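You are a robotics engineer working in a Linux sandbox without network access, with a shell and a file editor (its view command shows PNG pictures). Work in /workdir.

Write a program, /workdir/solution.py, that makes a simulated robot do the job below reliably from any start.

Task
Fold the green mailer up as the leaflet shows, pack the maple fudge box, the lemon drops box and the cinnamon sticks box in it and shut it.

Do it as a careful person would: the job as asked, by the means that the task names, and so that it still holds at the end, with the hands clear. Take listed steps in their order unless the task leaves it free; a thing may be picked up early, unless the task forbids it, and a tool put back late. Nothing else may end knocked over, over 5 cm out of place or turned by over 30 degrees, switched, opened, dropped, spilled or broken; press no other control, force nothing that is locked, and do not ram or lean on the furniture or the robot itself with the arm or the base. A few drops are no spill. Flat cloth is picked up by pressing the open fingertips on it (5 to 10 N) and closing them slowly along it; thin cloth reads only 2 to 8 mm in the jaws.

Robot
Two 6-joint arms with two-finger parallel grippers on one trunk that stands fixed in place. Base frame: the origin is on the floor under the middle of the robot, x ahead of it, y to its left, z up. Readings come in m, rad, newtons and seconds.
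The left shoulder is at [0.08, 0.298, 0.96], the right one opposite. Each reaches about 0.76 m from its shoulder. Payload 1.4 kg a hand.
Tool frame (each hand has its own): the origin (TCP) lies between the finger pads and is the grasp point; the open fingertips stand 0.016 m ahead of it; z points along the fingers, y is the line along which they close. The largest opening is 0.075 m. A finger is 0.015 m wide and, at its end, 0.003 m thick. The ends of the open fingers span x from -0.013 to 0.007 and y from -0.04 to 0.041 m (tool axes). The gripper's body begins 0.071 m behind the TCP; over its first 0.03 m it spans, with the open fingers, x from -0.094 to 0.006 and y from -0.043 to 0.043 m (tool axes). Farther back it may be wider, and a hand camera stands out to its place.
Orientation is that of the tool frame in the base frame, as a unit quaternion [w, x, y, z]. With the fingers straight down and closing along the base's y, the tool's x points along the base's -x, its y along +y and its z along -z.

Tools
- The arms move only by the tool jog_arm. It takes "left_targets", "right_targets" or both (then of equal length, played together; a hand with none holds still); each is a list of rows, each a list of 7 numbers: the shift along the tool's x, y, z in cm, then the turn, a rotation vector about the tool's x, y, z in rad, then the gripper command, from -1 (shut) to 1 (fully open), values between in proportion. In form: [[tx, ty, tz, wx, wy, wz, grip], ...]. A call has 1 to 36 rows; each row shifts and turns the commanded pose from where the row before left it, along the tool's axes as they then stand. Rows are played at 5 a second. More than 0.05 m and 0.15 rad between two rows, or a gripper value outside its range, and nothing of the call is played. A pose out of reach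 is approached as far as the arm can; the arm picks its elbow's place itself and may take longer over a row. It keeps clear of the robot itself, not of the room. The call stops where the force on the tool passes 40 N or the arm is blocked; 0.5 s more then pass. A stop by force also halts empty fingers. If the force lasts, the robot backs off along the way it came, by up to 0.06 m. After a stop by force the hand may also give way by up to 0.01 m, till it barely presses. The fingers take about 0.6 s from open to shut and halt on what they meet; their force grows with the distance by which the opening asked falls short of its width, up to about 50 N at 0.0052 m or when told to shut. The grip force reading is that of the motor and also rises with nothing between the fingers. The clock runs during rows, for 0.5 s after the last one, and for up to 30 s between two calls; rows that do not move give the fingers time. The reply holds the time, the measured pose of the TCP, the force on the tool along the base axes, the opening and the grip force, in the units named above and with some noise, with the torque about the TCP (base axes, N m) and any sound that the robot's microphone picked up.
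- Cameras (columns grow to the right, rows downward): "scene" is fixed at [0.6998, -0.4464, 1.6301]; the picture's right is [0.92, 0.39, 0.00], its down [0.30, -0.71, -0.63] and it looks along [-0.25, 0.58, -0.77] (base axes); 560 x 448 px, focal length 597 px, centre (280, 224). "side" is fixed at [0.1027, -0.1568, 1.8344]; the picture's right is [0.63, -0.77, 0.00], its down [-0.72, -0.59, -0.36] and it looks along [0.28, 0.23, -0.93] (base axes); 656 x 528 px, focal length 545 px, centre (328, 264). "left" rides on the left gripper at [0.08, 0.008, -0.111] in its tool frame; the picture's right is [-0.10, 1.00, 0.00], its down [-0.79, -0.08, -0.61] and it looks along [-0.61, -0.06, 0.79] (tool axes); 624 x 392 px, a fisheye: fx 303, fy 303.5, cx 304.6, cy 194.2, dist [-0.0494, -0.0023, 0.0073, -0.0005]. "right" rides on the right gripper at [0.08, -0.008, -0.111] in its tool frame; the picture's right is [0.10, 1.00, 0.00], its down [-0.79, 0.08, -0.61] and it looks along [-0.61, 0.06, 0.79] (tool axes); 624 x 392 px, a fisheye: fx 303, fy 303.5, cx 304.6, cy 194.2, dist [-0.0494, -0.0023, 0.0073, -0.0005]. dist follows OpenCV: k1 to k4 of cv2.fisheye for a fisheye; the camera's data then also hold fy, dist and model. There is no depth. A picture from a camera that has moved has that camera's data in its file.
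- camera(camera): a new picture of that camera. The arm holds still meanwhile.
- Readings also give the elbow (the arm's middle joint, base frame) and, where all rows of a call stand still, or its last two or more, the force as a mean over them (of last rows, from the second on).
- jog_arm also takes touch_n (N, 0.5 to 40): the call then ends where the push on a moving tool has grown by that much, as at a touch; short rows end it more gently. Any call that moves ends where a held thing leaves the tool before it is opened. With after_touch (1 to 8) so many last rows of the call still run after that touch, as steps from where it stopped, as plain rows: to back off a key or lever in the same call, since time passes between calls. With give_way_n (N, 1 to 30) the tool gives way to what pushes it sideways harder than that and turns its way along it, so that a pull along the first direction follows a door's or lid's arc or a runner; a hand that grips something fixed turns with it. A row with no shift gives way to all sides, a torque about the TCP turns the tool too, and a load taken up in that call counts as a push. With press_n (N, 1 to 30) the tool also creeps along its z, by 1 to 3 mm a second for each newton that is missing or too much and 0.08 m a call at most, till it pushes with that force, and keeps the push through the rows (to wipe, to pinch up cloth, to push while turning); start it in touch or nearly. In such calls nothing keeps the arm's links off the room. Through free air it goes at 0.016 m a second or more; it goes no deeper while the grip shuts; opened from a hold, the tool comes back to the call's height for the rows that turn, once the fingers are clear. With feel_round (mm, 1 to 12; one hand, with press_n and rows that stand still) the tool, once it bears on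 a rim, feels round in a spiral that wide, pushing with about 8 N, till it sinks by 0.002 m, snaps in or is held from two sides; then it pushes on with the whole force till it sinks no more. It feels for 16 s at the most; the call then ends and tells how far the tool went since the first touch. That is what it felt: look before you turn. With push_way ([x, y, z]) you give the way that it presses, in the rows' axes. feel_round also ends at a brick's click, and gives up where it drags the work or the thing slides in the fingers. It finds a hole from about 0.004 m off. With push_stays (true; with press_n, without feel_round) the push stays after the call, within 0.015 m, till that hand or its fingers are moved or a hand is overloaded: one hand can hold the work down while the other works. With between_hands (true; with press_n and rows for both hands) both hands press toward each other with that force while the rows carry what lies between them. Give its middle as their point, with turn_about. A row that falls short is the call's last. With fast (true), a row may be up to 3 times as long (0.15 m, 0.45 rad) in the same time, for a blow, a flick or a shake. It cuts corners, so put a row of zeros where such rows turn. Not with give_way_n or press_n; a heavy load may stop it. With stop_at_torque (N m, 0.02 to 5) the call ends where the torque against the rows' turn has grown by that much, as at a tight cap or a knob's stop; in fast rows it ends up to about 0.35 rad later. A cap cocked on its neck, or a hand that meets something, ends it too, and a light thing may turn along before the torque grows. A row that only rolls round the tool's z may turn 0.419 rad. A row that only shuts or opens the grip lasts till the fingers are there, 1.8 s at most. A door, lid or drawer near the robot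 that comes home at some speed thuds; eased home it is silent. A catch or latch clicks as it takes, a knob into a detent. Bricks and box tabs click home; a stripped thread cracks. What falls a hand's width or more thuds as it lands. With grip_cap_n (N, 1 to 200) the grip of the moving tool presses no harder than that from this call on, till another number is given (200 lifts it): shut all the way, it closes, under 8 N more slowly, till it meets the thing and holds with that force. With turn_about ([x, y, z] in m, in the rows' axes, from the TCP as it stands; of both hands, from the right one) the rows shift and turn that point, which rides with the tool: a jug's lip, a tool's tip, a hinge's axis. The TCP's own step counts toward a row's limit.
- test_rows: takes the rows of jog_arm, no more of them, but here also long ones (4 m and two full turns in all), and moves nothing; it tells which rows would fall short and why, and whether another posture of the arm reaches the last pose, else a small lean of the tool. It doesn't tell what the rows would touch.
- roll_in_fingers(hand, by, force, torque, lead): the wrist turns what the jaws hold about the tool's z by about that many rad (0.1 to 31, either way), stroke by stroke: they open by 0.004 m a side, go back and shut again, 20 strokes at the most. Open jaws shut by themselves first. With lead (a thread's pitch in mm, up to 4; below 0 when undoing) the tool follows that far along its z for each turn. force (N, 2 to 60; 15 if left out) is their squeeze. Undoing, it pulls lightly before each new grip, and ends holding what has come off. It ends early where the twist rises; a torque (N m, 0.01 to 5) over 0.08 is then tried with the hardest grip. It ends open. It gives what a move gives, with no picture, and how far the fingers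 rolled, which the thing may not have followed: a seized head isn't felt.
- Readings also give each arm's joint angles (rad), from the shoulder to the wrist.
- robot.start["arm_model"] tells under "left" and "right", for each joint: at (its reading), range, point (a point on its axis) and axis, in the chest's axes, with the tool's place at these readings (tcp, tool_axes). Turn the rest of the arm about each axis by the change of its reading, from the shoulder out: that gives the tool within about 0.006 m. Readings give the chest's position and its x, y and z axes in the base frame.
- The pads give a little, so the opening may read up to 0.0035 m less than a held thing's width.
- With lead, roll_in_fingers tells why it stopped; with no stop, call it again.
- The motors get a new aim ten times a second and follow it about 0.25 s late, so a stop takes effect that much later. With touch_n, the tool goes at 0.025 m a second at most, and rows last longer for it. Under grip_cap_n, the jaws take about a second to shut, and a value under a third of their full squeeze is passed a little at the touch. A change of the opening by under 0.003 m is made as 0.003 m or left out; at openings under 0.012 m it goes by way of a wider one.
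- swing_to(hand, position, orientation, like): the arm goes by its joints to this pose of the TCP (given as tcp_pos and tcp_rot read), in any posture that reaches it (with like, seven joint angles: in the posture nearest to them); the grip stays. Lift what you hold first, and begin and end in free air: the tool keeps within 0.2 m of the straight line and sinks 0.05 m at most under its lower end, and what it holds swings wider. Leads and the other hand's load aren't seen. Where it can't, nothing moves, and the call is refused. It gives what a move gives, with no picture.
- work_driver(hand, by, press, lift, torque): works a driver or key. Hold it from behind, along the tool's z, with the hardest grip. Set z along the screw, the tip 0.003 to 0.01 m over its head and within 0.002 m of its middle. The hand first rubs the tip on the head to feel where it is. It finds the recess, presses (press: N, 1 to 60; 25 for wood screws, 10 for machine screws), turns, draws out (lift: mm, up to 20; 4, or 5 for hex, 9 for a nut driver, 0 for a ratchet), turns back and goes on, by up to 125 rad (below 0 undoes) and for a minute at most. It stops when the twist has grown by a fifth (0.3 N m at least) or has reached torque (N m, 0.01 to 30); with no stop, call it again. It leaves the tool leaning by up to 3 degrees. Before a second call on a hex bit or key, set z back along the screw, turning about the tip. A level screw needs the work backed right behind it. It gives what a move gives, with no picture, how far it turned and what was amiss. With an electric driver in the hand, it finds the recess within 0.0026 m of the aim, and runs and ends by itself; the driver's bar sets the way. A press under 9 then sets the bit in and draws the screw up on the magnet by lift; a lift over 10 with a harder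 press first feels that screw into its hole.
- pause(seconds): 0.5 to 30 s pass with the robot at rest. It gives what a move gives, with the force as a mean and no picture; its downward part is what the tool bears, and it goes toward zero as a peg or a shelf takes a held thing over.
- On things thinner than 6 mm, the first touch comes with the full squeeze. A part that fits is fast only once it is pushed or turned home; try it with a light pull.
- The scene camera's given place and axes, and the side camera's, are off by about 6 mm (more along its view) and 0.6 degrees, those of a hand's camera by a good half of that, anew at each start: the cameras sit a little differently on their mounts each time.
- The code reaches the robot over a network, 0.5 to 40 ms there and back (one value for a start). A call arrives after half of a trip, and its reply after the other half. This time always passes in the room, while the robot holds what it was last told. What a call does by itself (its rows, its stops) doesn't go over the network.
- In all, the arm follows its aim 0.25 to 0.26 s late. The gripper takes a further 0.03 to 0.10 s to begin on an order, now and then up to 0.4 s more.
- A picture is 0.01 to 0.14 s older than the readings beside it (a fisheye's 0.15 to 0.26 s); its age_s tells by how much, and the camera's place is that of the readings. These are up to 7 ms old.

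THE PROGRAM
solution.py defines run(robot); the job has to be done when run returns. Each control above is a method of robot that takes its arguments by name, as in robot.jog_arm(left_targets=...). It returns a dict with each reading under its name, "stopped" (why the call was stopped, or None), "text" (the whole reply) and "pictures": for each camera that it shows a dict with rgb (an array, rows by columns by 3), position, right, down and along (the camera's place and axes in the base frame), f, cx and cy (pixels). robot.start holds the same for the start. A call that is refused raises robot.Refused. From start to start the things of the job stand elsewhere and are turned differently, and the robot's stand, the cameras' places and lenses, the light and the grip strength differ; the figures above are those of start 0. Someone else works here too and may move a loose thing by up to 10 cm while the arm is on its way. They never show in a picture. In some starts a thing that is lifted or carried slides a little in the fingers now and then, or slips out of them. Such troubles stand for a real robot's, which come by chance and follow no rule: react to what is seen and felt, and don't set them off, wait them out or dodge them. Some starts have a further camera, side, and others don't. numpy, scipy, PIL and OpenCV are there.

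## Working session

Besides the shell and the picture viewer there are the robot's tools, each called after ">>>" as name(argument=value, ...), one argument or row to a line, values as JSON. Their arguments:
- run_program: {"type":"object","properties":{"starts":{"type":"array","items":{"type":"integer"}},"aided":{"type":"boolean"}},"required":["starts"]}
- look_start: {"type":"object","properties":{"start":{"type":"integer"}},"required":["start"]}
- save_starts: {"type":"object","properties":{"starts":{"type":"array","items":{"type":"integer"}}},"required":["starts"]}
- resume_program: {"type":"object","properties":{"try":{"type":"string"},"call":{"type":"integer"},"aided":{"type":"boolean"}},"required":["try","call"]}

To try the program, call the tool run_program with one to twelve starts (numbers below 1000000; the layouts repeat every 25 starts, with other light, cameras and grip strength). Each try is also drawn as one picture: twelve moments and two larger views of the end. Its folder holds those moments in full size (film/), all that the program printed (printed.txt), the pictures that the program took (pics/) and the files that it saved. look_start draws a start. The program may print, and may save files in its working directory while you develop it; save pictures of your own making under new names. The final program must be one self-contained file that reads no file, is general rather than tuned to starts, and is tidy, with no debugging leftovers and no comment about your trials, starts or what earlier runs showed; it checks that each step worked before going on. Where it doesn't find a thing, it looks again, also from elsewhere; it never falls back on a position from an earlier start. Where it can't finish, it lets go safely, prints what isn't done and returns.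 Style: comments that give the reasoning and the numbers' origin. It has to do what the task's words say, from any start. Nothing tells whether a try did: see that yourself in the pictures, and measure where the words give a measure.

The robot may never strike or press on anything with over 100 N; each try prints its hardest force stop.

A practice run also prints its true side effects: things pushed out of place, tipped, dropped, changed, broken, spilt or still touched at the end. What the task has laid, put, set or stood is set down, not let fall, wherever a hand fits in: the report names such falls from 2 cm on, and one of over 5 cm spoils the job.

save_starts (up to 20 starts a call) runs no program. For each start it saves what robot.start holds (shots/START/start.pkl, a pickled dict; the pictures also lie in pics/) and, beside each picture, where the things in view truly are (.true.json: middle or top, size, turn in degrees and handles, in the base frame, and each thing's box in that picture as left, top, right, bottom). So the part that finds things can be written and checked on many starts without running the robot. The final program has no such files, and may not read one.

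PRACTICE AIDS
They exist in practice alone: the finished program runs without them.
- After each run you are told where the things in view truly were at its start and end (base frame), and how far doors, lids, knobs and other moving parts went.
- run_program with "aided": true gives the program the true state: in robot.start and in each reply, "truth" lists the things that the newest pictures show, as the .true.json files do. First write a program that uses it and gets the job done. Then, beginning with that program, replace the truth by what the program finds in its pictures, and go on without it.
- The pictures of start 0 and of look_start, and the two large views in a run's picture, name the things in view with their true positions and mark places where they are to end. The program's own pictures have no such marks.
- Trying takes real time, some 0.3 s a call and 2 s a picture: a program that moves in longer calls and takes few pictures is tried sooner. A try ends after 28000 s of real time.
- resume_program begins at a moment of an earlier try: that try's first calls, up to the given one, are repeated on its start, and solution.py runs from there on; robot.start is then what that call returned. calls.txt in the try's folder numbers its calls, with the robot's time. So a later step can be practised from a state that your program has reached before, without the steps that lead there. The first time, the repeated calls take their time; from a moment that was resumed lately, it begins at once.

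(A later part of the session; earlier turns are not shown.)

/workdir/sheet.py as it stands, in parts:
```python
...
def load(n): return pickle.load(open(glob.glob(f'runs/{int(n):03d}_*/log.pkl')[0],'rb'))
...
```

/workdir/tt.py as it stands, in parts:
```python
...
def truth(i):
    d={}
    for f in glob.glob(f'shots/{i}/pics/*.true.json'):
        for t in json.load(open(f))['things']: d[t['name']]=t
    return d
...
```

```bash
cd /workdir; cat src/g_act.py src/h_jobs.py src/dbg.py src/e_common.txt src/e11_body.txt; cat lib.py feas.py t8.py tt.py sheet.py
```

```text
# ------------------------------------------------------------------ acting
class Stroke:
    """Waypoints for one hand, with the orientation chosen for them."""

    def __init__(self, hand, R, tip, spare):
        self.hand, self.R, self.tip, self.spare = hand, R, tip, spare

    def pose(self, step):
        return step.pose(self.R, self.tip)

    def joints(self, step):
        return inverse(self.hand, *self.pose(step))


class Worker(Body):
    def __init__(self, robot):
        super().__init__(robot)
        self.room, self.eyes = Room(), Tracker(self.arms)
        self.cameras = list(robot.start['pictures'])

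    @property
    def mailer(self):
        return self.eyes.mailer

    def bulk(self, hand):
        return arm_bulk(hand, self.arms[hand].joints(), self.arms[hand].width)

    def travel(self, hand, q, opening=None):
        arm = self.arms[hand]
        opening = arm.opening if opening is None else opening
        way = route(self.room, hand, inverse(hand, *arm.wanted), q, max(opening, arm.opening), self.mailer, self.bulk(other(hand)))
        if not self.play({hand: [(*forward(hand, x)[:2], opening, NO_FORCE) for x in way]}):
            raise Failed(f'the {hand} arm was stopped on its way')

    def park(self, hand):
        if np.abs(self.arms[hand].q_read - PARK[hand]).max() > 0.2:
            self.travel(hand, PARK[hand])

    def choose(self, hand, steps, options, tips, cost=0, rest=None):
        score = rank(self.room, hand, steps, options, tips, cost, rest)
        k = score.argmax()
        if score[k] <= -1:
            raise Failed(f'the {hand} hand has no room')
        return Stroke(hand, options[k], np.broadcast_to(tips, (len(options), 3))[k], score[k])

    def begin(self, stroke, step):
        self.travel(stroke.hand, stroke.joints(step), step.opening)

    def path(self, stroke, steps, pace, least=1):
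        arm, path = self.arms[stroke.hand], []
        for step in steps:
            p, R = stroke.pose(step)
            wrench = np.r_[step.force, np.cross(step.point - p, step.force) + step.torque]
            path += arm.line(p, R, step.opening, wrench, pace, least, path[-1] if path else None)
        return path

    def follow(self, stroke, steps, pace=0.008, least=1, **options):
        return self.play({stroke.hand: self.path(stroke, steps, pace, least)}, **options)

    def tip(self, stroke):
        p, R = self.arms[stroke.hand].pose()
        return p + R @ stroke.tip

    def settle(self, stroke, step, within=0.0015):
        """Brings the tool point home in free air, against the joints' friction."""
        aim = step.point
        for _ in range(3):
            self.play({stroke.hand: 2 * self.path(stroke, [Step(aim, step.opening, None, swing=step.swing)], 1)[-1:]})
            miss = step.point - self.tip(stroke)
            if np.linalg.norm(miss) < within:
                break
            aim = aim + 0.8 * np.clip(miss, -0.008, 0.008)
        return aim - step.point

    def views(self, cameras):
        if set(cameras) & set(HANDS):
            self.robot.pause(seconds=0.5)    # a hand camera's picture is up to 0.26 s old
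        self.eyes.follow_arms()
        return [View(name, self.picture(name), self.arms) for name in cameras if name in self.cameras]

    def look(self, *cameras):
        self.seen = self.views(cameras)
        state, spread, expected, found = self.eyes.fit(self.seen)
        self.eyes.accept(state, spread)
        return expected, found

    def view_from(self, hand, target, distances, cost=None, opening=FULL_OPEN, aim=0.3):
        """Brings a hand's camera to look at a point, so many rad beyond its own fingertips."""
        options = spread(-Z, 50, 12, 12)
        options = np.tile(options, (len(distances), 1, 1))
        sight = turn([0, aim, 0]) @ unit(-LENS * [1, 0, 1])
        tips = LENS * [1, 0, 1] + np.repeat(distances, len(options) // len(distances))[:, None] * sight
        step = Step(target, opening, self.mailer)
        effort = 0.002 * np.abs(inverse(hand, *step.pose(options, tips)) - self.arms[hand].q_read).sum(1)
        stroke = self.choose(hand, [step], options, tips, effort + (cost(options @ sight) if cost else 0), self.bulk(other(hand)))
        self.begin(stroke, step)


# ------------------------------------------------------- the folding strokes
# A crease keeps two thirds of what it was bent beyond 16 degrees, once it has been held
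# there for a few seconds. So a wall that is to stand upright is folded nearly flat.
def kept(peak):
    return 0.665 * (peak - 16)


def peak_for(rest):
    return rest / 0.665 + 16


SHUT_TIP = TIP * Z
ANY_WAY = spread(-Z, 60)
PINCH_ROLL = 50


def from_upright(options):
    return np.arccos(np.clip(-options[:, 2, 2], -1, 1)) / DEG


def finger_tips(options, way):
    """Tool points on the tip of that finger which lies in a given direction."""
    return np.sign(options[:, :, 1] @ way)[:, None] * Y + TIP * Z


def lowest_corner(options):
    return 0.005 * np.clip(-20 * options[:, 2, :1], -1, 1) * X


def pinch_jobs(m, name, spots, touch, roll=PINCH_ROLL):
    """One fingertip stands on a crease, the other takes the panel's edge; the hand then rolls about the crease."""
    way, hinge = m.way(name), m.hinge(name)
    options = turn(-hinge * 2.3 * DEG) @ family(way, (-8, 0, 8), [0])    # the outer tip is lower by the card's thickness
    tips = finger_tips(options, -way) + lowest_corner(options)
    jobs = []
    for x, y in spots:
        anchor = m.at(x, y, 3)
        rolled = [Step(anchor, 0.068, m.bent({name: a}), touch, swing=turn(hinge * a * DEG), force=-Z) for a in (0, roll / 2, roll)]
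        away = Step(anchor + 0.03 * Z - 0.02 * way, FULL_OPEN, m.bent({name: kept(roll)}), swing=rolled[-1].swing)
        jobs.append(Job([Step(anchor + 0.025 * Z, FULL_OPEN, m), *rolled, away], options, tips, 0.0003 * np.abs(options[:, :, 2] @ hinge) / DEG))
    return jobs


LEVEL_TIPS = np.concatenate([family(turn(a * DEG * Z) @ X, range(-40, 41, 10), [0]) for a in range(0, 180, 15)])


def press_jobs(m, spots, sweep=(), opening=0.07):
    """Both fingertips press a flat part of the card on the table."""
    flat = [name for name in PANELS if m.face(name)[2] > 0.99 and m.on(name, *1000 * PANELS[name].middle)[2] < TABLE + 0.008]
    tips = SHUT_TIP + lowest_corner(LEVEL_TIPS)
    return [Job([Step(m.at(x, y, 30), opening, m), Step(m.at(x, y, 3), opening, m, (*flat, 'table'), force=-Z)],
                LEVEL_TIPS, tips, 0.00005 * from_upright(LEVEL_TIPS), also=sweep) for x, y in spots]


def pushing(m, name, x, y, opening=0.0, touch=(), **more):
    """The fingertip on a panel's outer face, but never in the table."""
    point = np.maximum(m.on(name, x, y, -1.5), [-9, -9, TABLE + 0.006])
    return Step(point, opening, m, (name, 'table', *touch), name, **more)


def back_jobs(m, peak):
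    """The back wall is pushed from the side, since the lid covers it from behind."""
    jobs, now, after = [], m.angle('back'), m.bent({'back': kept(peak)})
    for side, s in SIDES.items():
        ear, wing = 'back ear ' + side, 'wing ' + side

        def push(a):
            give = np.interp(a, [85, 130], [36, 6])    # ear and wing yield to the finger's side, while the wall is still light
            return pushing(m.bent({'back': a, ear: give, wing: give}), 'back', s * np.interp(a, [40, 100], [84, 74]), 108, touch=[ear, wing, 'lid'])
        arc = [push(a) for a in np.linspace(now + 8, peak, 8)]
        start, ease = Step(m.at(s * 165, 118, 8), 0, m, ['table', ear]), push(kept(peak) + 10)
        steps = [start.but(back=0.04, touch=()), start, *arc, ease, ease.but(back=0.12, mailer=after, against=None)]
        options = spread(unit([-s, -0.3, -0.75]), 21, 24, 7)
        jobs.append(Job(steps, options, SHUT_TIP, tip_first=arc[-1:]))
    return jobs


def front_jobs(m, peak):
    jobs, now = [], m.angle('front')
    for x in (-45, 45):
        arc = [pushing(m.bent({'front': a}), 'front', x, -114) for a in np.linspace(now + 5, peak, 7)]
        start = m.at(x, -72 - 71 * np.cos(now * DEG), 7)
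        after = m.bent({'front': kept(peak)})
        steps = [Step(start - 0.01 * Y + 0.04 * Z, 0, m), Step(start, 0, m, ['table'], 'front'), *arc, Step(after.at(x, -80, 65), 0, after)]
        options = ANY_WAY[ANY_WAY[:, 1, 2] > -0.1]
        jobs.append(Job(steps, options, SHUT_TIP, 0.00008 * np.abs(from_upright(options) - 25), tip_first=arc[-1:]))
    return jobs


def ear_jobs(m, name, peak):
    """An ear is pushed low down, where the push has little lever to bend its wall back."""
    s, end = SIDES[name[-1]], 1 if name.startswith('back') else -1
    jobs, now = [], m.angle(name)
    for follow in (0, 0.5):    # the hand may turn with the ear by this share
        angles = np.linspace(now - 20, peak, 7)
        arc = [pushing(m.bent({name: a}), name, s * 130, end * 82, swing=turn(-s * end * follow * (a - peak) * DEG * Z)) for a in angles]
        arc[0].mailer, arc[0].against = m, None
        after = m.bent({name: kept(peak)})
        out = Step(after.at(s * 125, end * 5, 45), 0, after)
        options = ANY_WAY[ANY_WAY[:, :, 2] @ arc[-1].mailer.face(name) > 0]
        steps = [Step(arc[0].point + [s * 0.03, 0, 0.03], 0, m, swing=arc[0].swing), *arc, out]
        jobs.append(Job(steps, options, SHUT_TIP, 0.002 * follow, tip_first=arc[-2:]))
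    return jobs


def strip_jobs(m, side):
    """One finger raises a side strip and tips its inner wall over; the other then comes down outside the outer wall."""
    s, (outer, top, inner) = SIDES[side], (f'{part} {side}' for part in ('outer', 'top', 'inner'))
    ears, strip = {f'{wall} ear {side}': 90 for wall in ('front', 'back')}, (outer, top, inner)
    now, jobs = m.angle(inner) + m.angle(top), []
    options = family(X, range(-30, 31, 10), [0])
    tips = finger_tips(options, -s * X)
    for y, tilt in itertools.product((-38, -15, 15), (0, 25)):
        arc = []
        for a, b, r, opening in ((3, now + 5, 232, 0), (25, 40, 230, 0), (55, 48, 228, 0), (90, 62, 226, 0.03), (90, 90, 224, 0.07), (90, 120, 222, 0.056),
                                 (90, 145, 217, 0.034), (90, 180, 210, 0.0097)):
            bent = m.bent({**ears, outer: a, top: b / 2 - 9 * (b < 85), inner: b / 2 + 9 * (b < 85)})
            arc.append(pushing(bent, inner, s * r, y, opening, (*strip, *ears), swing=turn(s * Y * tilt * DEG * np.clip((110 - a - b) / 60, 0, 1))))
        start = m.at(s * 256, y, 7)
        steps = [Step(start + 0.04 * Z, 0, m, swing=arc[0].swing), Step(start, 0, m, ['table'], inner, arc[0].swing), *arc,
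                 Step(arc[-1].point + [-s * 0.01, 0, 0.065], 0.03, arc[-1].mailer)]
        jobs.append(Job(steps, options, tips, 0.00005 * from_upright(options) + 0.002 * (tilt == 0)))
    return jobs

import pickle
np.set_printoptions(precision=3, suppress=True, linewidth=200)
LOG=[]
class Spy:
    def __init__(s,robot): s.robot=robot; s.start=robot.start; s.Refused=robot.Refused; s.last=robot.start; s.truth={}; s.note(robot.start); s.n=0
    def note(s,r):
        for t in r.get('truth') or []: s.truth[t['name']]=t
    def __getattr__(s,k):
        f=getattr(s.robot,k)
        def g(**kw):
            r=f(**kw); s.note(r); s.n+=1
            if 'left_tcp_pos' in r: s.last={a:b for a,b in r.items() if a not in('pictures','truth','text')}
            LOG.append(dict(call=k,n=s.n,kw=kw if k=='camera' else None,r=s.last,truth=dict(s.truth),fresh=[t['name'] for t in r.get('truth') or []],pic=r['pictures'][kw['camera']] if k=='camera' else None,text=r.get('text','')[-300:] if k!='camera' else ''))
            return r
        return g
    def ang(s): return {k[13:]:t['now'] for k,t in s.truth.items() if 'now' in t and abs(t['now'])>0.3}
    def frame(s):
        m=s.truth['green mailer']; return np.array([*m['centre'][:2],0.75]),turn([0,0,m['yaw']*DEG])
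def savelog(): pickle.dump(LOG,open('log.pkl','wb'))
def tname(n):
    s={'L':'left ','R':'right '}.get(n[-1],''); n=n[:-2] if s else n
    return 'green mailer '+s+{'front':'front wall','back':'back wall','tuck':'tuck flap','wing':'lid wing','outer':'outer wall','top':'wall top','inner':'inner wall'}.get(n,n)
def true_mailer(tr,fresh=None):
    m=tr['green mailer']; st=np.zeros(6+len(CREASES)); st[:2]=m['centre'][:2]; st[5]=m['yaw']*DEG
    for n in CREASES:
        if tname(n) in tr: st[INDEX[n]]=tr[tname(n)]['now']*DEG
    if fresh:
        M=Mailer(st); A=[];B=[]
        for n in CREASES:
            if tname(n) in fresh:
                P=PANELS[n]; R,t=M.frames[n]; v=t+R@(P.crease+P.axis*dot(P.middle-P.crease,P.axis))
                if n[:-2] in('outer','top','inner') or n in('front','back','lid','tuck'): A.append(v[:2]-st[:2]); B.append(np.array(tr[tname(n)]['pivot'][:2])-st[:2])
        if A:
            A=np.array(A);B=np.array(B); st[5]+=np.sum(A[:,0]*B[:,1]-A[:,1]*B[:,0])/(np.sum(A*A)+0.004)
    return Mailer(st)
def tm(robot): return true_mailer(robot.truth,LOG[-1]['fresh'] if LOG else list(robot.truth))
def angs(robot): return {n:robot.truth[tname(n)]['now'] for n in CREASES if tname(n) in robot.truth and abs(robot.truth[tname(n)]['now'])>0.4}
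def cmp(w,tag=''):
    t=tm(w.robot); m=w.mailer; fr=LOG[-1]['fresh']
    print(tag,'n',w.robot.n,'pose err',((m.state[:2]-t.state[:2])*1000).round(1),round((m.yaw-t.yaw)/DEG,1),{n:(round(t.angle(n),1),round(m.angle(n),1)) for n in CREASES if tname(n) in fr and abs(m.angle(n)-t.angle(n))>1.5})
def sync(w,pose=True):
    t=tm(w.robot)
    w.eyes.expect({n:t.angle(n) for n in CREASES},0.5)
    if pose:
        for k,s in ((0,0.0007),(1,0.0007),(5,0.003)): w.eyes.reset(k,t.state[k],s)
def loc(w,p): m=w.mailer; return (m.axes.T@(p-m.origin)*1000).round(1)
def calib(w):
    sync(w)
    for h in HANDS: w.park(h)
    w.look('scene','side')
    for h in HANDS:
        m=w.mailer
        w.view_from(h,m.at(0,60,0),[0.2,0.23],lambda s:0.03*(1+s[:,2]),aim=-0.1)
        v=w.views([h]); ok=w.eyes.fit_fingers(v[0]); st,sp,e,f=w.eyes.fit(v); w.eyes.accept(st,sp); print(h,ok,e.sum(),f.sum(),w.eyes.left)
        for x,y in ((-110,-60),(110,-60)):
            w.view_from(h,m.at(x,y,0),[0.2,0.25]); e,f=w.look(h); print(h,e.sum(),f.sum(),w.eyes.left,w.arms[h].error*1000)
        w.park(h)
    cmp(w)
def hold(w,hand,x,y,rest=None,F=14,opening=0.06,cost=0):
    m=w.mailer
    opts=np.concatenate([family(turn(a*DEG*Z)@X,range(-40,41,10),[0]) for a in range(0,180,15)])
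    st=[Step(m.at(x,y,30),opening,m),Step(m.at(x,y,3),opening,m,('floor','table'))]
    return opts,st
def ckpt(w,name,**extra):
    d=dict(arms={h:dict(a.__dict__) for h,a in w.arms.items()},eyes={k:v for k,v in w.eyes.__dict__.items() if k!='arms'},room=dict(blocks=w.room.blocks),truth=w.robot.truth,n=w.robot.n,extra=extra,
           w={k:v for k,v in w.__dict__.items() if k not in('robot','arms','eyes','room','reply','seen')})
    pickle.dump(d,open(f'ck_{name}.pkl','wb')); print('CKPT',name,'call',w.robot.n)
CK=None
def restore(w):
    import base64
    d=pickle.loads(base64.b64decode(CK))
    w.cameras=CAMERAS
    for h,a in w.arms.items(): a.__dict__.update(d['arms'][h]); a.force=np.r_[a.force,0,0,0][:6]
    w.eyes.__dict__.update(d['eyes']); w.room.__dict__.update(d['room']); w.__dict__.update(d['w']); w.robot.truth={**d['truth'],**w.robot.truth}; w.robot.n=d['n']
    return d['extra']
def pair(w,hh,hsteps,hopts,htip,wh,wsteps,wopts,wtips,wcost=0):
    score=rank(w.room,wh,wsteps,wopts,wtips,wcost); wtips=np.broadcast_to(wtips,(len(wopts),3)); best=None
    for k in np.argsort(-score)[:5]:
        if score[k]<=-1: break
        s=Stroke(wh,wopts[k],wtips[k],score[k]); B=[arm_bulk(wh,s.joints(x),x.opening) for x in wsteps]
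        rest=(np.vstack([b[0] for b in B]),np.concatenate([b[1] for b in B]))
        sc=rank(w.room,hh,hsteps,hopts,htip,0,rest); j=sc.argmax()
        v=min(sc[j],score[k])+0.1*(sc[j]+score[k])
        if best is None or v>best[0]: best=(v,Stroke(hh,hopts[j],htip,sc[j]),s)
    print('pair',best[1].spare,best[2].spare,w.mailer.axes.T@best[1].R[:,2],w.mailer.axes.T@best[2].R[:,2])
    return best[1:]
def pinch(w,name,along,hands,top=45,cap=9,press=18,gap=4,trace=True):
    m=w.mailer; P=PANELS[name]; n=m.way(name); ax=m.hinge(name); O=0.075
    L=(P.corners@P.way).max()-P.crease@P.way
    R0,t0=m.frames[name]; hinge=t0+R0@(P.crease+np.abs(P.axis)*along/1000); hinge[2]=TABLE+CARD
    anchor=hinge+(L+gap/1000-O)*n
    opts=turn(-ax*2.3*DEG)@family(n,range(-30,31,5),[0])
    tips=np.array([[0.005*np.clip(-R[2,0]*20,-1,1),-np.sign(R[:,1]@n)*O/2,TIP] for R in opts])
    T=(name,'table',P.parent)
    roll=lambda a,o=O,**k: Step(anchor,o,m.bent({name:a}),T,swing=turn(ax*a*DEG),**k)
    st=[Step(anchor+0.025*Z,O,m),roll(0),roll(top/2),roll(top)]
    best=None
    for h in hands:
        try: s=w.choose(h,st,opts,tips,0.0001*np.abs(opts[:,:,2]@ax)/DEG,w.bulk(other(h)))
        except Failed: continue
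        if best is None or s.spare>best.spare: best=s
    S=best; A=w.arms[S.hand]; print('pinch',name,S.hand,S.spare,m.axes.T@S.R[:,2])
    w.begin(S,st[0]); w.look(S.hand); anchor=anchor+(w.mailer.on(name,*(P.crease*1000+np.abs(P.axis)*along))-m.on(name,*(P.crease*1000+np.abs(P.axis)*along)))*[1,1,0]
    off=w.settle(S,Step(anchor+0.008*Z,O,m)); print('over',loc(w,w.tip(S)),loc(w,anchor),off)
    w.follow(S,[Step(anchor-0.003*Z+off,O,m)],0.003); print('touch',loc(w,w.tip(S)),A.load); anchor=w.tip(S)
    w.follow(S,[roll(0,force=-press*Z,torque=-ax*0.35)],least=4); print('down',loc(w,w.tip(S)),A.load)
    w.follow(S,[roll(0,0,force=-press*Z,torque=-ax*0.35)],least=7,grip_cap_n=cap); print('shut',loc(w,w.tip(S)),A.width,w.reply[S.hand+'_grip_force'])
    S.tip=S.tip*[1,A.width/O,1]; anchor=w.tip(S)
    for a in (5,10,15,20,30,top):
        w.follow(S,[roll(a,0,force=-press*Z,torque=ax*0.1)],least=3); print(a,loc(w,w.tip(S)),round(turn_of(A.pose()[1]@S.R.T)@ax/DEG,1),A.width,angs(w.robot))
        if a>=10 and tm(w.robot).angle(name)<2: break
    w.follow(S,[roll(a,O)],least=3,grip_cap_n=200); print('rel',angs(w.robot))
    w.follow(S,[Step(anchor+0.02*Z-0.05*turn(ax*a*DEG)@S.R[:,2],O,m,swing=turn(ax*a*DEG))]); print('off',angs(w.robot)); w.robot.pause(seconds=3); print(angs(w.robot))
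    sync(w)
def run(robot):
    robot=Spy(robot); w=Worker(robot)
    try:
        restore(w); m=w.mailer
        w.move('right',w.arms['right'].wanted[0]+0.06*Z); w.park('right')
        hopts,hst=hold(w,'left',-72,0)
        n=-m.axes@X; opts=family(n,range(-30,31,10),(-45,45)); opts=opts[opts[:,:,2]@n>0]
        def arc(a,r=None):
            r=r or np.interp(a,[0,60,90],[120,120,66])
            return Step(m.at(93.3+r*np.cos(a*DEG),0,1.5+r*np.sin(a*DEG)),0,None,('table',))
        H,S=pair(w,'left',hst,hopts,TIP*Z,'right',[arc(3,160),arc(3),arc(60),arc(100),arc(130)],opts,TIP*Z)
        w.begin(H,hst[0]); w.follow(H,hst[1:2]); w.follow(H,[Step(w.tip(H)-0.002*Z,0.06,m,(),-16*Z)],least=4)
        w.begin(S,Step(m.at(260,0,40),0,m)); w.follow(S,[arc(3,165),arc(3)]); w.follow(S,[arc(a) for a in range(10,41,10)],0.015)
        for top,t in ((110,0),(110,2),(110,4),(110,10),(110,25),(125,10),(140,0),(140,10),(160,10)):
            w.follow(S,[arc(a) for a in range(40,top+1,5)],0.015); a1=angs(robot); P=loc(w,w.tip(S)); L=w.arms['right'].load
            if t: robot.pause(seconds=t)
            a2=angs(robot)
            w.follow(S,[arc(a) for a in range(top,25,-10)],0.02); print(top,t,P,L,a1['outer R'],a2['outer R'],'->',angs(robot),loc(w,tm(robot).origin))
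        robot.pause(seconds=30); print(angs(robot))
    finally: savelog()
import glob as _g
for _f in sorted(_g.glob('/workdir/src/[a-w]_*.py'))+['/workdir/src/dbg.py']: exec(compile(open(_f).read(),_f,'exec'))
from tt import truth,start
from sheet import load,sheet
def overlay(view,M,k=2):
    im=cv2.resize(view.data['rgb'],None,fx=k,fy=k,interpolation=cv2.INTER_CUBIC); e=Edges(view,M)
    for u,f in zip(e.pixels,e.free): cv2.circle(im,(int((u[0]+.5)*k),int((u[1]+.5)*k)),1,(255,0,255) if f else (255,255,0),-1)
    return im
_JI=Job.__init__
def _ji(self,steps,options,tips,*a,**k):
    self.all=(options,np.broadcast_to(tips,(len(options),3))); _JI(self,steps,options,tips,*a,**k)
Job.__init__=_ji
def why(job,n=3):
    O,T=job.all; S=np.array([hand_room(*s.pose(O,T),s.opening,s.mailer,s.touch) for s in job.steps]); print('best per step',(S.max(1)*1000).round(0))
    for k in np.argsort(-S.min(0))[:n]:
        print(' z',O[k][:,2].round(2),'x',O[k][:,0].round(2),(S[:,k]*1000).round(0))
        s=job.steps[S[:,k].argmin()]; p,R=s.pose(O[k],T[k]); c=p+HAND_BALLS[:,:3]@R.T; f=finger_points(p,R,s.opening)
        out={}
        for nme in PANELS:
            a=(s.mailer.gap(c,[nme])-HAND_BALLS[:,3]); b=min(s.mailer.gap(f,[nme]).min(),finger_gap((s.mailer.rims([nme])-p)@R,s.opening).min())
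            if a.min()<0.008: out[nme+' ball%d'%a.argmin()]=round(a.min()*1000)
            if b<0.004: out[nme]=round(b*1000)
        print('   ',out,'table',round((f[:,2].min()-TABLE)*1000),round(((c[:,2]-HAND_BALLS[:,3]).min()-TABLE)*1000))
from lib import *
import sys,time
def room_of(t):
    l=t['lemon drops box']; o=np.array([*l['centre'][:2],TABLE]); R=turn(l['yaw']*DEG*Z); r=Room()
    r.blocks['board']=(o,R,np.array([-.078,-.133,0]),np.array([.078,.133,.034]))
    r.blocks['leaflet']=(o+R@[0,.28,0],R@turn(-28*DEG*X),np.array([-.66,0,0]),np.array([.02,.1,.34]))
    r.edge=(o+R@[0,-.19,0],R@Y); return r
FLAT=Mailer(np.zeros(6+len(CREASES)))
if __name__=='__main__':
    m=FLAT
    def show(n,f):
        t=time.time(); J=f(); print(n,[(len(j.options),round(1000*(j.spare-j.cost).max(initial=-1),1)) for j in J],round(time.time()-t,1)); return J
    show('pinch back',lambda:pinch_jobs(m,'back',[(-108,55),(108,55)],('back ear L','back ear R','wing L','wing R','outer L','outer R','table','back')))
    show('back',lambda:back_jobs(m.bent({'back':22}),145))
    m=m.bent({'back':84})
    show('pinch front',lambda:pinch_jobs(m,'front',[(-45,-56.6),(45,-56.6)],('front','floor','table')))
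    show('front',lambda:front_jobs(m.bent({'front':22}),150))
    m=m.bent({'front':88})
    for n in ('front ear R','back ear R'): show(n,lambda:ear_jobs(m,n,135))
    m=m.bent({n:78 for n in CREASES if 'ear' in n})
    show('pinch inner',lambda:pinch_jobs(m,'inner R',[(170,-25),(170,0)],('inner R','top R','outer R','table')))
    show('strip',lambda:strip_jobs(m.bent({'inner R':22}),'R'))
    show('press',lambda:press_jobs(m,[(-200,0),(-140,0),(0,0)]))
from feas import *
m=FLAT
J=back_jobs(m.bent({'back':22}),145); print([len(j.options) for j in J]); why(J[0],2)
j=J[0]
for k in np.argsort(j.cost-j.spare)[:14]: print(j.options[k][:,2].round(2),j.options[k][:,0].round(2),round(j.spare[k]*1000),round(j.cost[k]*1000,1),[round(1000*np.linalg.norm(p[k]+R[k]@SHUT_TIP-s.point)) for (p,R),s in zip(j.poses,j.steps)])
import json,pickle,numpy as np,glob
def truth(i):
    d={}
    for f in glob.glob(f'shots/{i}/pics/*.true.json'):
        for t in json.load(open(f))['things']: d[t['name']]=t
    return d
def start(i): return pickle.load(open(f'shots/{i}/start.pkl','rb'))
import pickle,sys,numpy as np,cv2,glob
def load(n): return pickle.load(open(glob.glob(f'runs/{int(n):03d}_*/log.pkl')[0],'rb'))
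def sheet(ims,cols,out,w=624,h=392):
    ims=[cv2.resize(i,(w,h),interpolation=cv2.INTER_AREA) if i.shape[:2]!=(h,w) else i for i in ims]
    ims+=[np.zeros_like(ims[0])]*(-len(ims)%cols)
    cv2.imwrite(out,np.vstack([np.hstack(ims[r:r+cols]) for r in range(0,len(ims),cols)])[...,::-1])
if __name__=='__main__':
    L=[l for l in load(sys.argv[1]) if l['pic'] is not None]; print([(k,l['kw']['camera']) for k,l in enumerate(L)])
    idx=list(map(int,sys.argv[2:])) or range(len(L))
    sheet([cv2.putText(L[i]['pic']['rgb'].copy(),f"{i}:{L[i]['n']}",(4,20),0,0.6,(255,255,0),2) for i in idx],3 if len(idx)>4 else 2,'v/s.png')
```

View /workdir/start0/pics/000_scene.png

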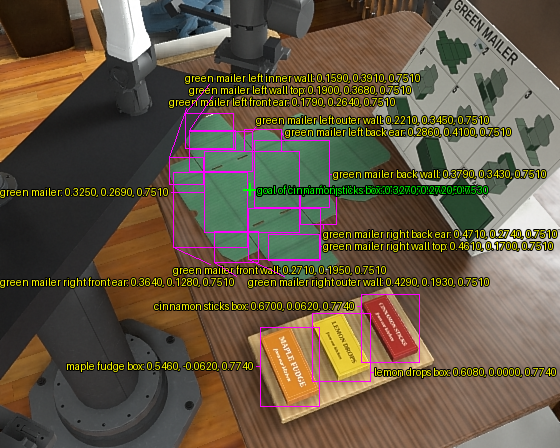

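```bash
cd /workdir; python -c "
from tt import *
t=truth(4)
for k,v in t.items(): print({a:b for a,b in v.items() if a!='box'})
" | cut -c1-420; ls v; tail -30 runs/020_start4/printed.txt
```

```text
{'name': 'green mailer', 'centre': [0.417, -0.141, 0.751], 'size': [0.186, 0.113, 0.003], 'yaw': -80.0, 'tilt': 0, 'foot_top_z': [0.75, 0.753]}
{'name': 'maple fudge box', 'centre': [0.342, -0.53, 0.774], 'size': [0.115, 0.052, 0.016], 'yaw': -90.0, 'tilt': 0, 'foot_top_z': [0.766, 0.782]}
{'name': 'green mailer inside', 'top': [0.421, -0.141, 0.753], 'size': [0.142, 0.086], 'yaw': -80.0}
{'name': 'lemon drops box', 'centre': [0.43, -0.53, 0.774], 'size': [0.1, 0.054, 0.016], 'yaw': -90.0, 'tilt': 0, 'foot_top_z': [0.766, 0.782]}
{'name': 'cinnamon sticks box', 'centre': [0.518, -0.53, 0.774], 'size': [0.108, 0.045, 0.016], 'yaw': -90.0, 'tilt': 0, 'foot_top_z': [0.766, 0.782]}
{'name': 'green mailer left front ear', 'centre': [0.308, -0.043, 0.751], 'handles': [[0.309, -0.024, 0.751]], 'moves': 'turns', 'axis': [0.99, 0.17, 0.0], 'pivot': [0.31, -0.068, 0.751], 'now': -0.0, 'shut_open': [90.0, 0.0]}
{'name': 'green mailer right front ear', 'centre': [0.347, -0.27, 0.751], 'handles': [[0.354, -0.288, 0.751]], 'moves': 'turns', 'axis': [-0.99, -0.17, 0.0], 'pivot': [0.341, -0.246, 0.751], 'now': -0.0, 'shut_open': [90.0, 0.0]}
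{'name': 'green mailer left wall top', 'centre': [0.388, 0.024, 0.751], 'moves': 'turns', 'axis': [0.99, 0.17, 0.0], 'pivot': [0.389, 0.021, 0.751], 'now': 0.0, 'shut_open': [90.0, 0.0]}
{'name': 'green mailer left outer wall', 'centre': [0.395, -0.014, 0.751], 'moves': 'turns', 'axis': [0.99, 0.17, 0.0], 'pivot': [0.401, -0.049, 0.751], 'now': -0.0, 'shut_open': [90.0, 0.0]}
{'name': 'green mailer left inner wall', 'centre': [0.382, 0.062, 0.751], 'handles': [[0.377, 0.089, 0.751]], 'moves': 'turns', 'axis': [0.99, 0.17, 0.0], 'pivot': [0.388, 0.027, 0.751], 'now': 0.0, 'shut_open': [90.0, 0.0]}
{'name': 'green mailer front wall', 'centre': [0.327, -0.157, 0.751], 'moves': 'turns', 'axis': [-0.17, 0.99, 0.0], 'pivot': [0.361, -0.151, 0.751], 'now': 0.0, 'shut_open': [90.0, 0.0]}
{'name': 'green mailer right outer wall', 'centre': [0.439, -0.268, 0.751], 'moves': 'turns', 'axis': [-0.99, -0.17, 0.0], 'pivot': [0.433, -0.233, 0.751], 'now': -0.0, 'shut_open': [90.0, 0.0]}
{'name': 'green mailer right wall top', 'centre': [0.446, -0.307, 0.751], 'moves': 'turns', 'axis': [-0.99, -0.17, 0.0], 'pivot': [0.445, -0.303, 0.751], 'now': 0.0, 'shut_open': [90.0, 0.0]}
{'name': 'green mailer right inner wall', 'centre': [0.452, -0.344, 0.751], 'handles': [[0.457, -0.371, 0.751]], 'moves': 'turns', 'axis': [-0.99, -0.17, 0.0], 'pivot': [0.446, -0.31, 0.751], 'now': 0.0, 'shut_open': [90.0, 0.0]}
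{'name': 'green mailer left back ear', 'centre': [0.487, -0.012, 0.751], 'handles': [[0.48, 0.006, 0.751]], 'moves': 'turns', 'axis': [0.99, 0.17, 0.0], 'pivot': [0.493, -0.037, 0.751], 'now': 0.0, 'shut_open': [90.0, 0.0]}
{'name': 'green mailer back wall', 'centre': [0.508, -0.126, 0.751], 'moves': 'turns', 'axis': [0.17, -0.99, 0.0], 'pivot': [0.473, -0.132, 0.751], 'now': -0.0, 'shut_open': [90.0, 0.0]}
g.png
leaf.png
map.png
map2.png
mosaic.npy
o.png
pnp.pkl
s.png
scene0.png
scene1.png
side0.png
side1.png
pair 0.010990217110083177 0.016561479220299147 [ 0.173  0.015 -0.985] [-0.664  0.342 -0.664]
110 0 [75.   0.3 59.4] [ 5.2 -4.1 -2.6] 108.4 108.4 -> {'outer R': 51.4, 'top R': 0.6, 'inner R': 17.6} [0. 0. 0.]
110 2 [75.  -0.2 59.2] [ 4.2 -3.8 -2.4] 108.3 108.4 -> {'outer R': 58.6, 'inner R': 17.6} [0. 0. 0.]
110 4 [74.3  0.7 59.1] [ 5.2 -3.7 -1.9] 109.3 109.6 -> {'outer R': 61.9, 'inner R': 17.4} [-1.   0.2  0. ]
110 10 [74.8 -0.2 60.3] [ 5.7 -2.8 -2.3] 108.2 108.9 -> {'outer R': 61.9, 'inner R': 17.3} [-1.   0.2  0. ]
110 25 [73.9 -0.2 60.6] [ 5.6 -3.7 -2.1] 108.7 109.8 -> {'outer R': 62.6, 'inner R': 17.2} [-1.   0.2  0. ]
125 10 [59.8 -0.8 52.9] [ 3.7 -4.4  0.6] 124.6 125.1 -> {'outer R': 72.5, 'top R': -0.9, 'inner R': 13.6} [-1.   0.2  0. ]
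140 0 [51.3 -1.4 43.7] [ 0.5 -5.8  4.2] 136.5 136.5 -> {'outer R': 75.1, 'top R': -1.1, 'inner R': -2.4} [-1.   0.2  0. ]
140 10 [51.2 -2.2 44.6] [-2.2 -4.4  5.6] 135.8 137.1 -> {'outer R': 80.3, 'top R': -1.1, 'inner R': -2.4} [-1.   0.2  0. ]
160 10 [45.7 -1.6 39.6] [ -4.2 -11.3  16.4] 141.8 141.8 -> {'outer R': 83.7, 'top R': -1.1, 'inner R': -4.0} [-2.8  1.5  0. ]
{'outer R': 83.7, 'top R': -1.1, 'inner R': -4.0}
```

View /workdir/v/leaf.png

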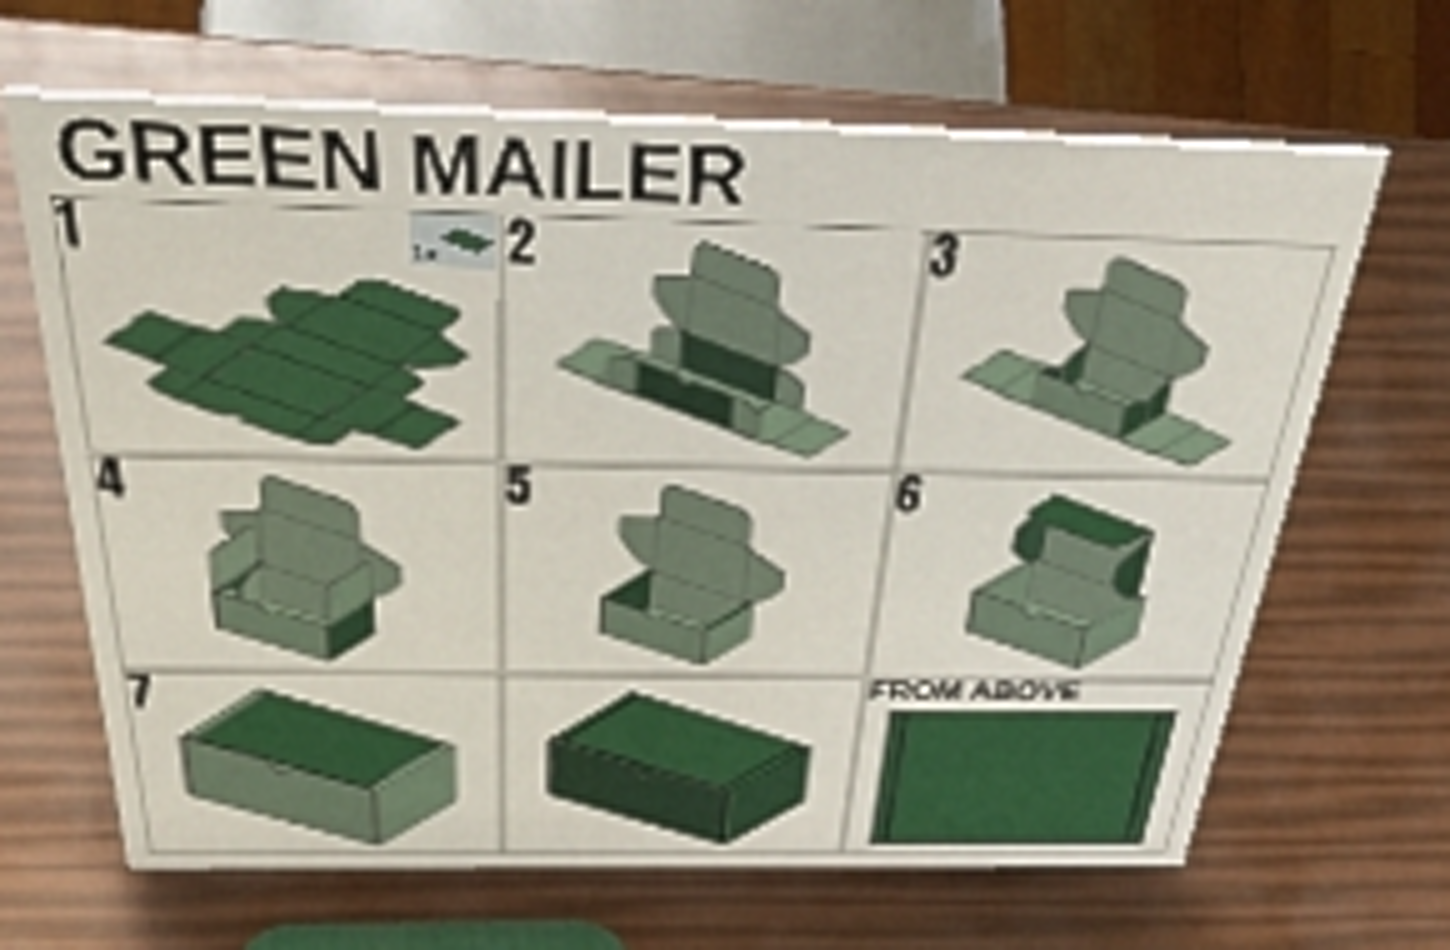

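```bash
cd /workdir; python -c "
from tt import *
seen={}
for i in range(25):
  for k,v in truth(i).items():
    if k not in seen: seen[k]=(i,v)
for k,(i,v) in seen.items():
  if 'lid' in k or 'tuck' in k or 'goal' in k or 'mailer' not in k: print(i,{a:b for a,b in v.items() if a!='box'})
import json
print(json.load(open('shots/4/pics/000_scene.true.json')).keys() if 0 else '')
" | cut -c1-420; ls shots/4/pics runs/020_start4 runs/020_start4/film
```

```text
0 {'name': 'maple fudge box', 'centre': [0.546, -0.062, 0.774], 'size': [0.115, 0.052, 0.016], 'yaw': -45.0, 'tilt': 0, 'foot_top_z': [0.766, 0.782]}
0 {'name': 'lemon drops box', 'centre': [0.608, 0.0, 0.774], 'size': [0.1, 0.054, 0.016], 'yaw': -45.0, 'tilt': 0, 'foot_top_z': [0.766, 0.782]}
0 {'name': 'cinnamon sticks box', 'centre': [0.67, 0.062, 0.774], 'size': [0.108, 0.045, 0.016], 'yaw': -45.0, 'tilt': 0, 'foot_top_z': [0.766, 0.782]}
1 {'name': 'green mailer lid', 'centre': [0.432, 0.34, 0.751], 'moves': 'turns', 'axis': [0.82, -0.57, 0.0], 'pivot': [0.401, 0.295, 0.751], 'now': -0.0, 'shut_open': [90.0, 0.0]}
1 {'name': 'green mailer left lid wing', 'centre': [0.343, 0.401, 0.751], 'handles': [[0.326, 0.426, 0.751]], 'moves': 'turns', 'axis': [0.57, 0.82, 0.0], 'pivot': [0.364, 0.385, 0.751], 'now': 0.0, 'shut_open': [90.0, 0.0]}
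2 {'name': 'green mailer right lid wing', 'centre': [0.418, 0.331, 0.751], 'handles': [[0.447, 0.329, 0.751]], 'moves': 'turns', 'axis': [-0.43, -0.9, 0.0], 'pivot': [0.393, 0.341, 0.751], 'now': 0.0, 'shut_open': [90.0, 0.0]}
9 {'name': 'presents board', 'centre': [0.33, -0.38, 0.758], 'size': [0.15, 0.26, 0.016], 'yaw': -90.0, 'tilt': 0, 'foot_top_z': [0.75, 0.766]}

runs/020_start4:
calls.txt
film
film.png
log.pkl
printed.txt
solution.py

runs/020_start4/film:
00_116s.png
01_126s.png
02_140s.png
03_148s.png
04_158s.png
05_170s.png
06_221s.png
07_239s.png
08_257s.png
09_271s.png
10_322s.png
11_322s.png

shots/4/pics:
000_left.json
000_left.png
000_left.true.json
000_right.json
000_right.png
000_right.true.json
000_scene.json
000_scene.png
000_scene.true.json
000_side.json
000_side.png
000_side.true.json
```

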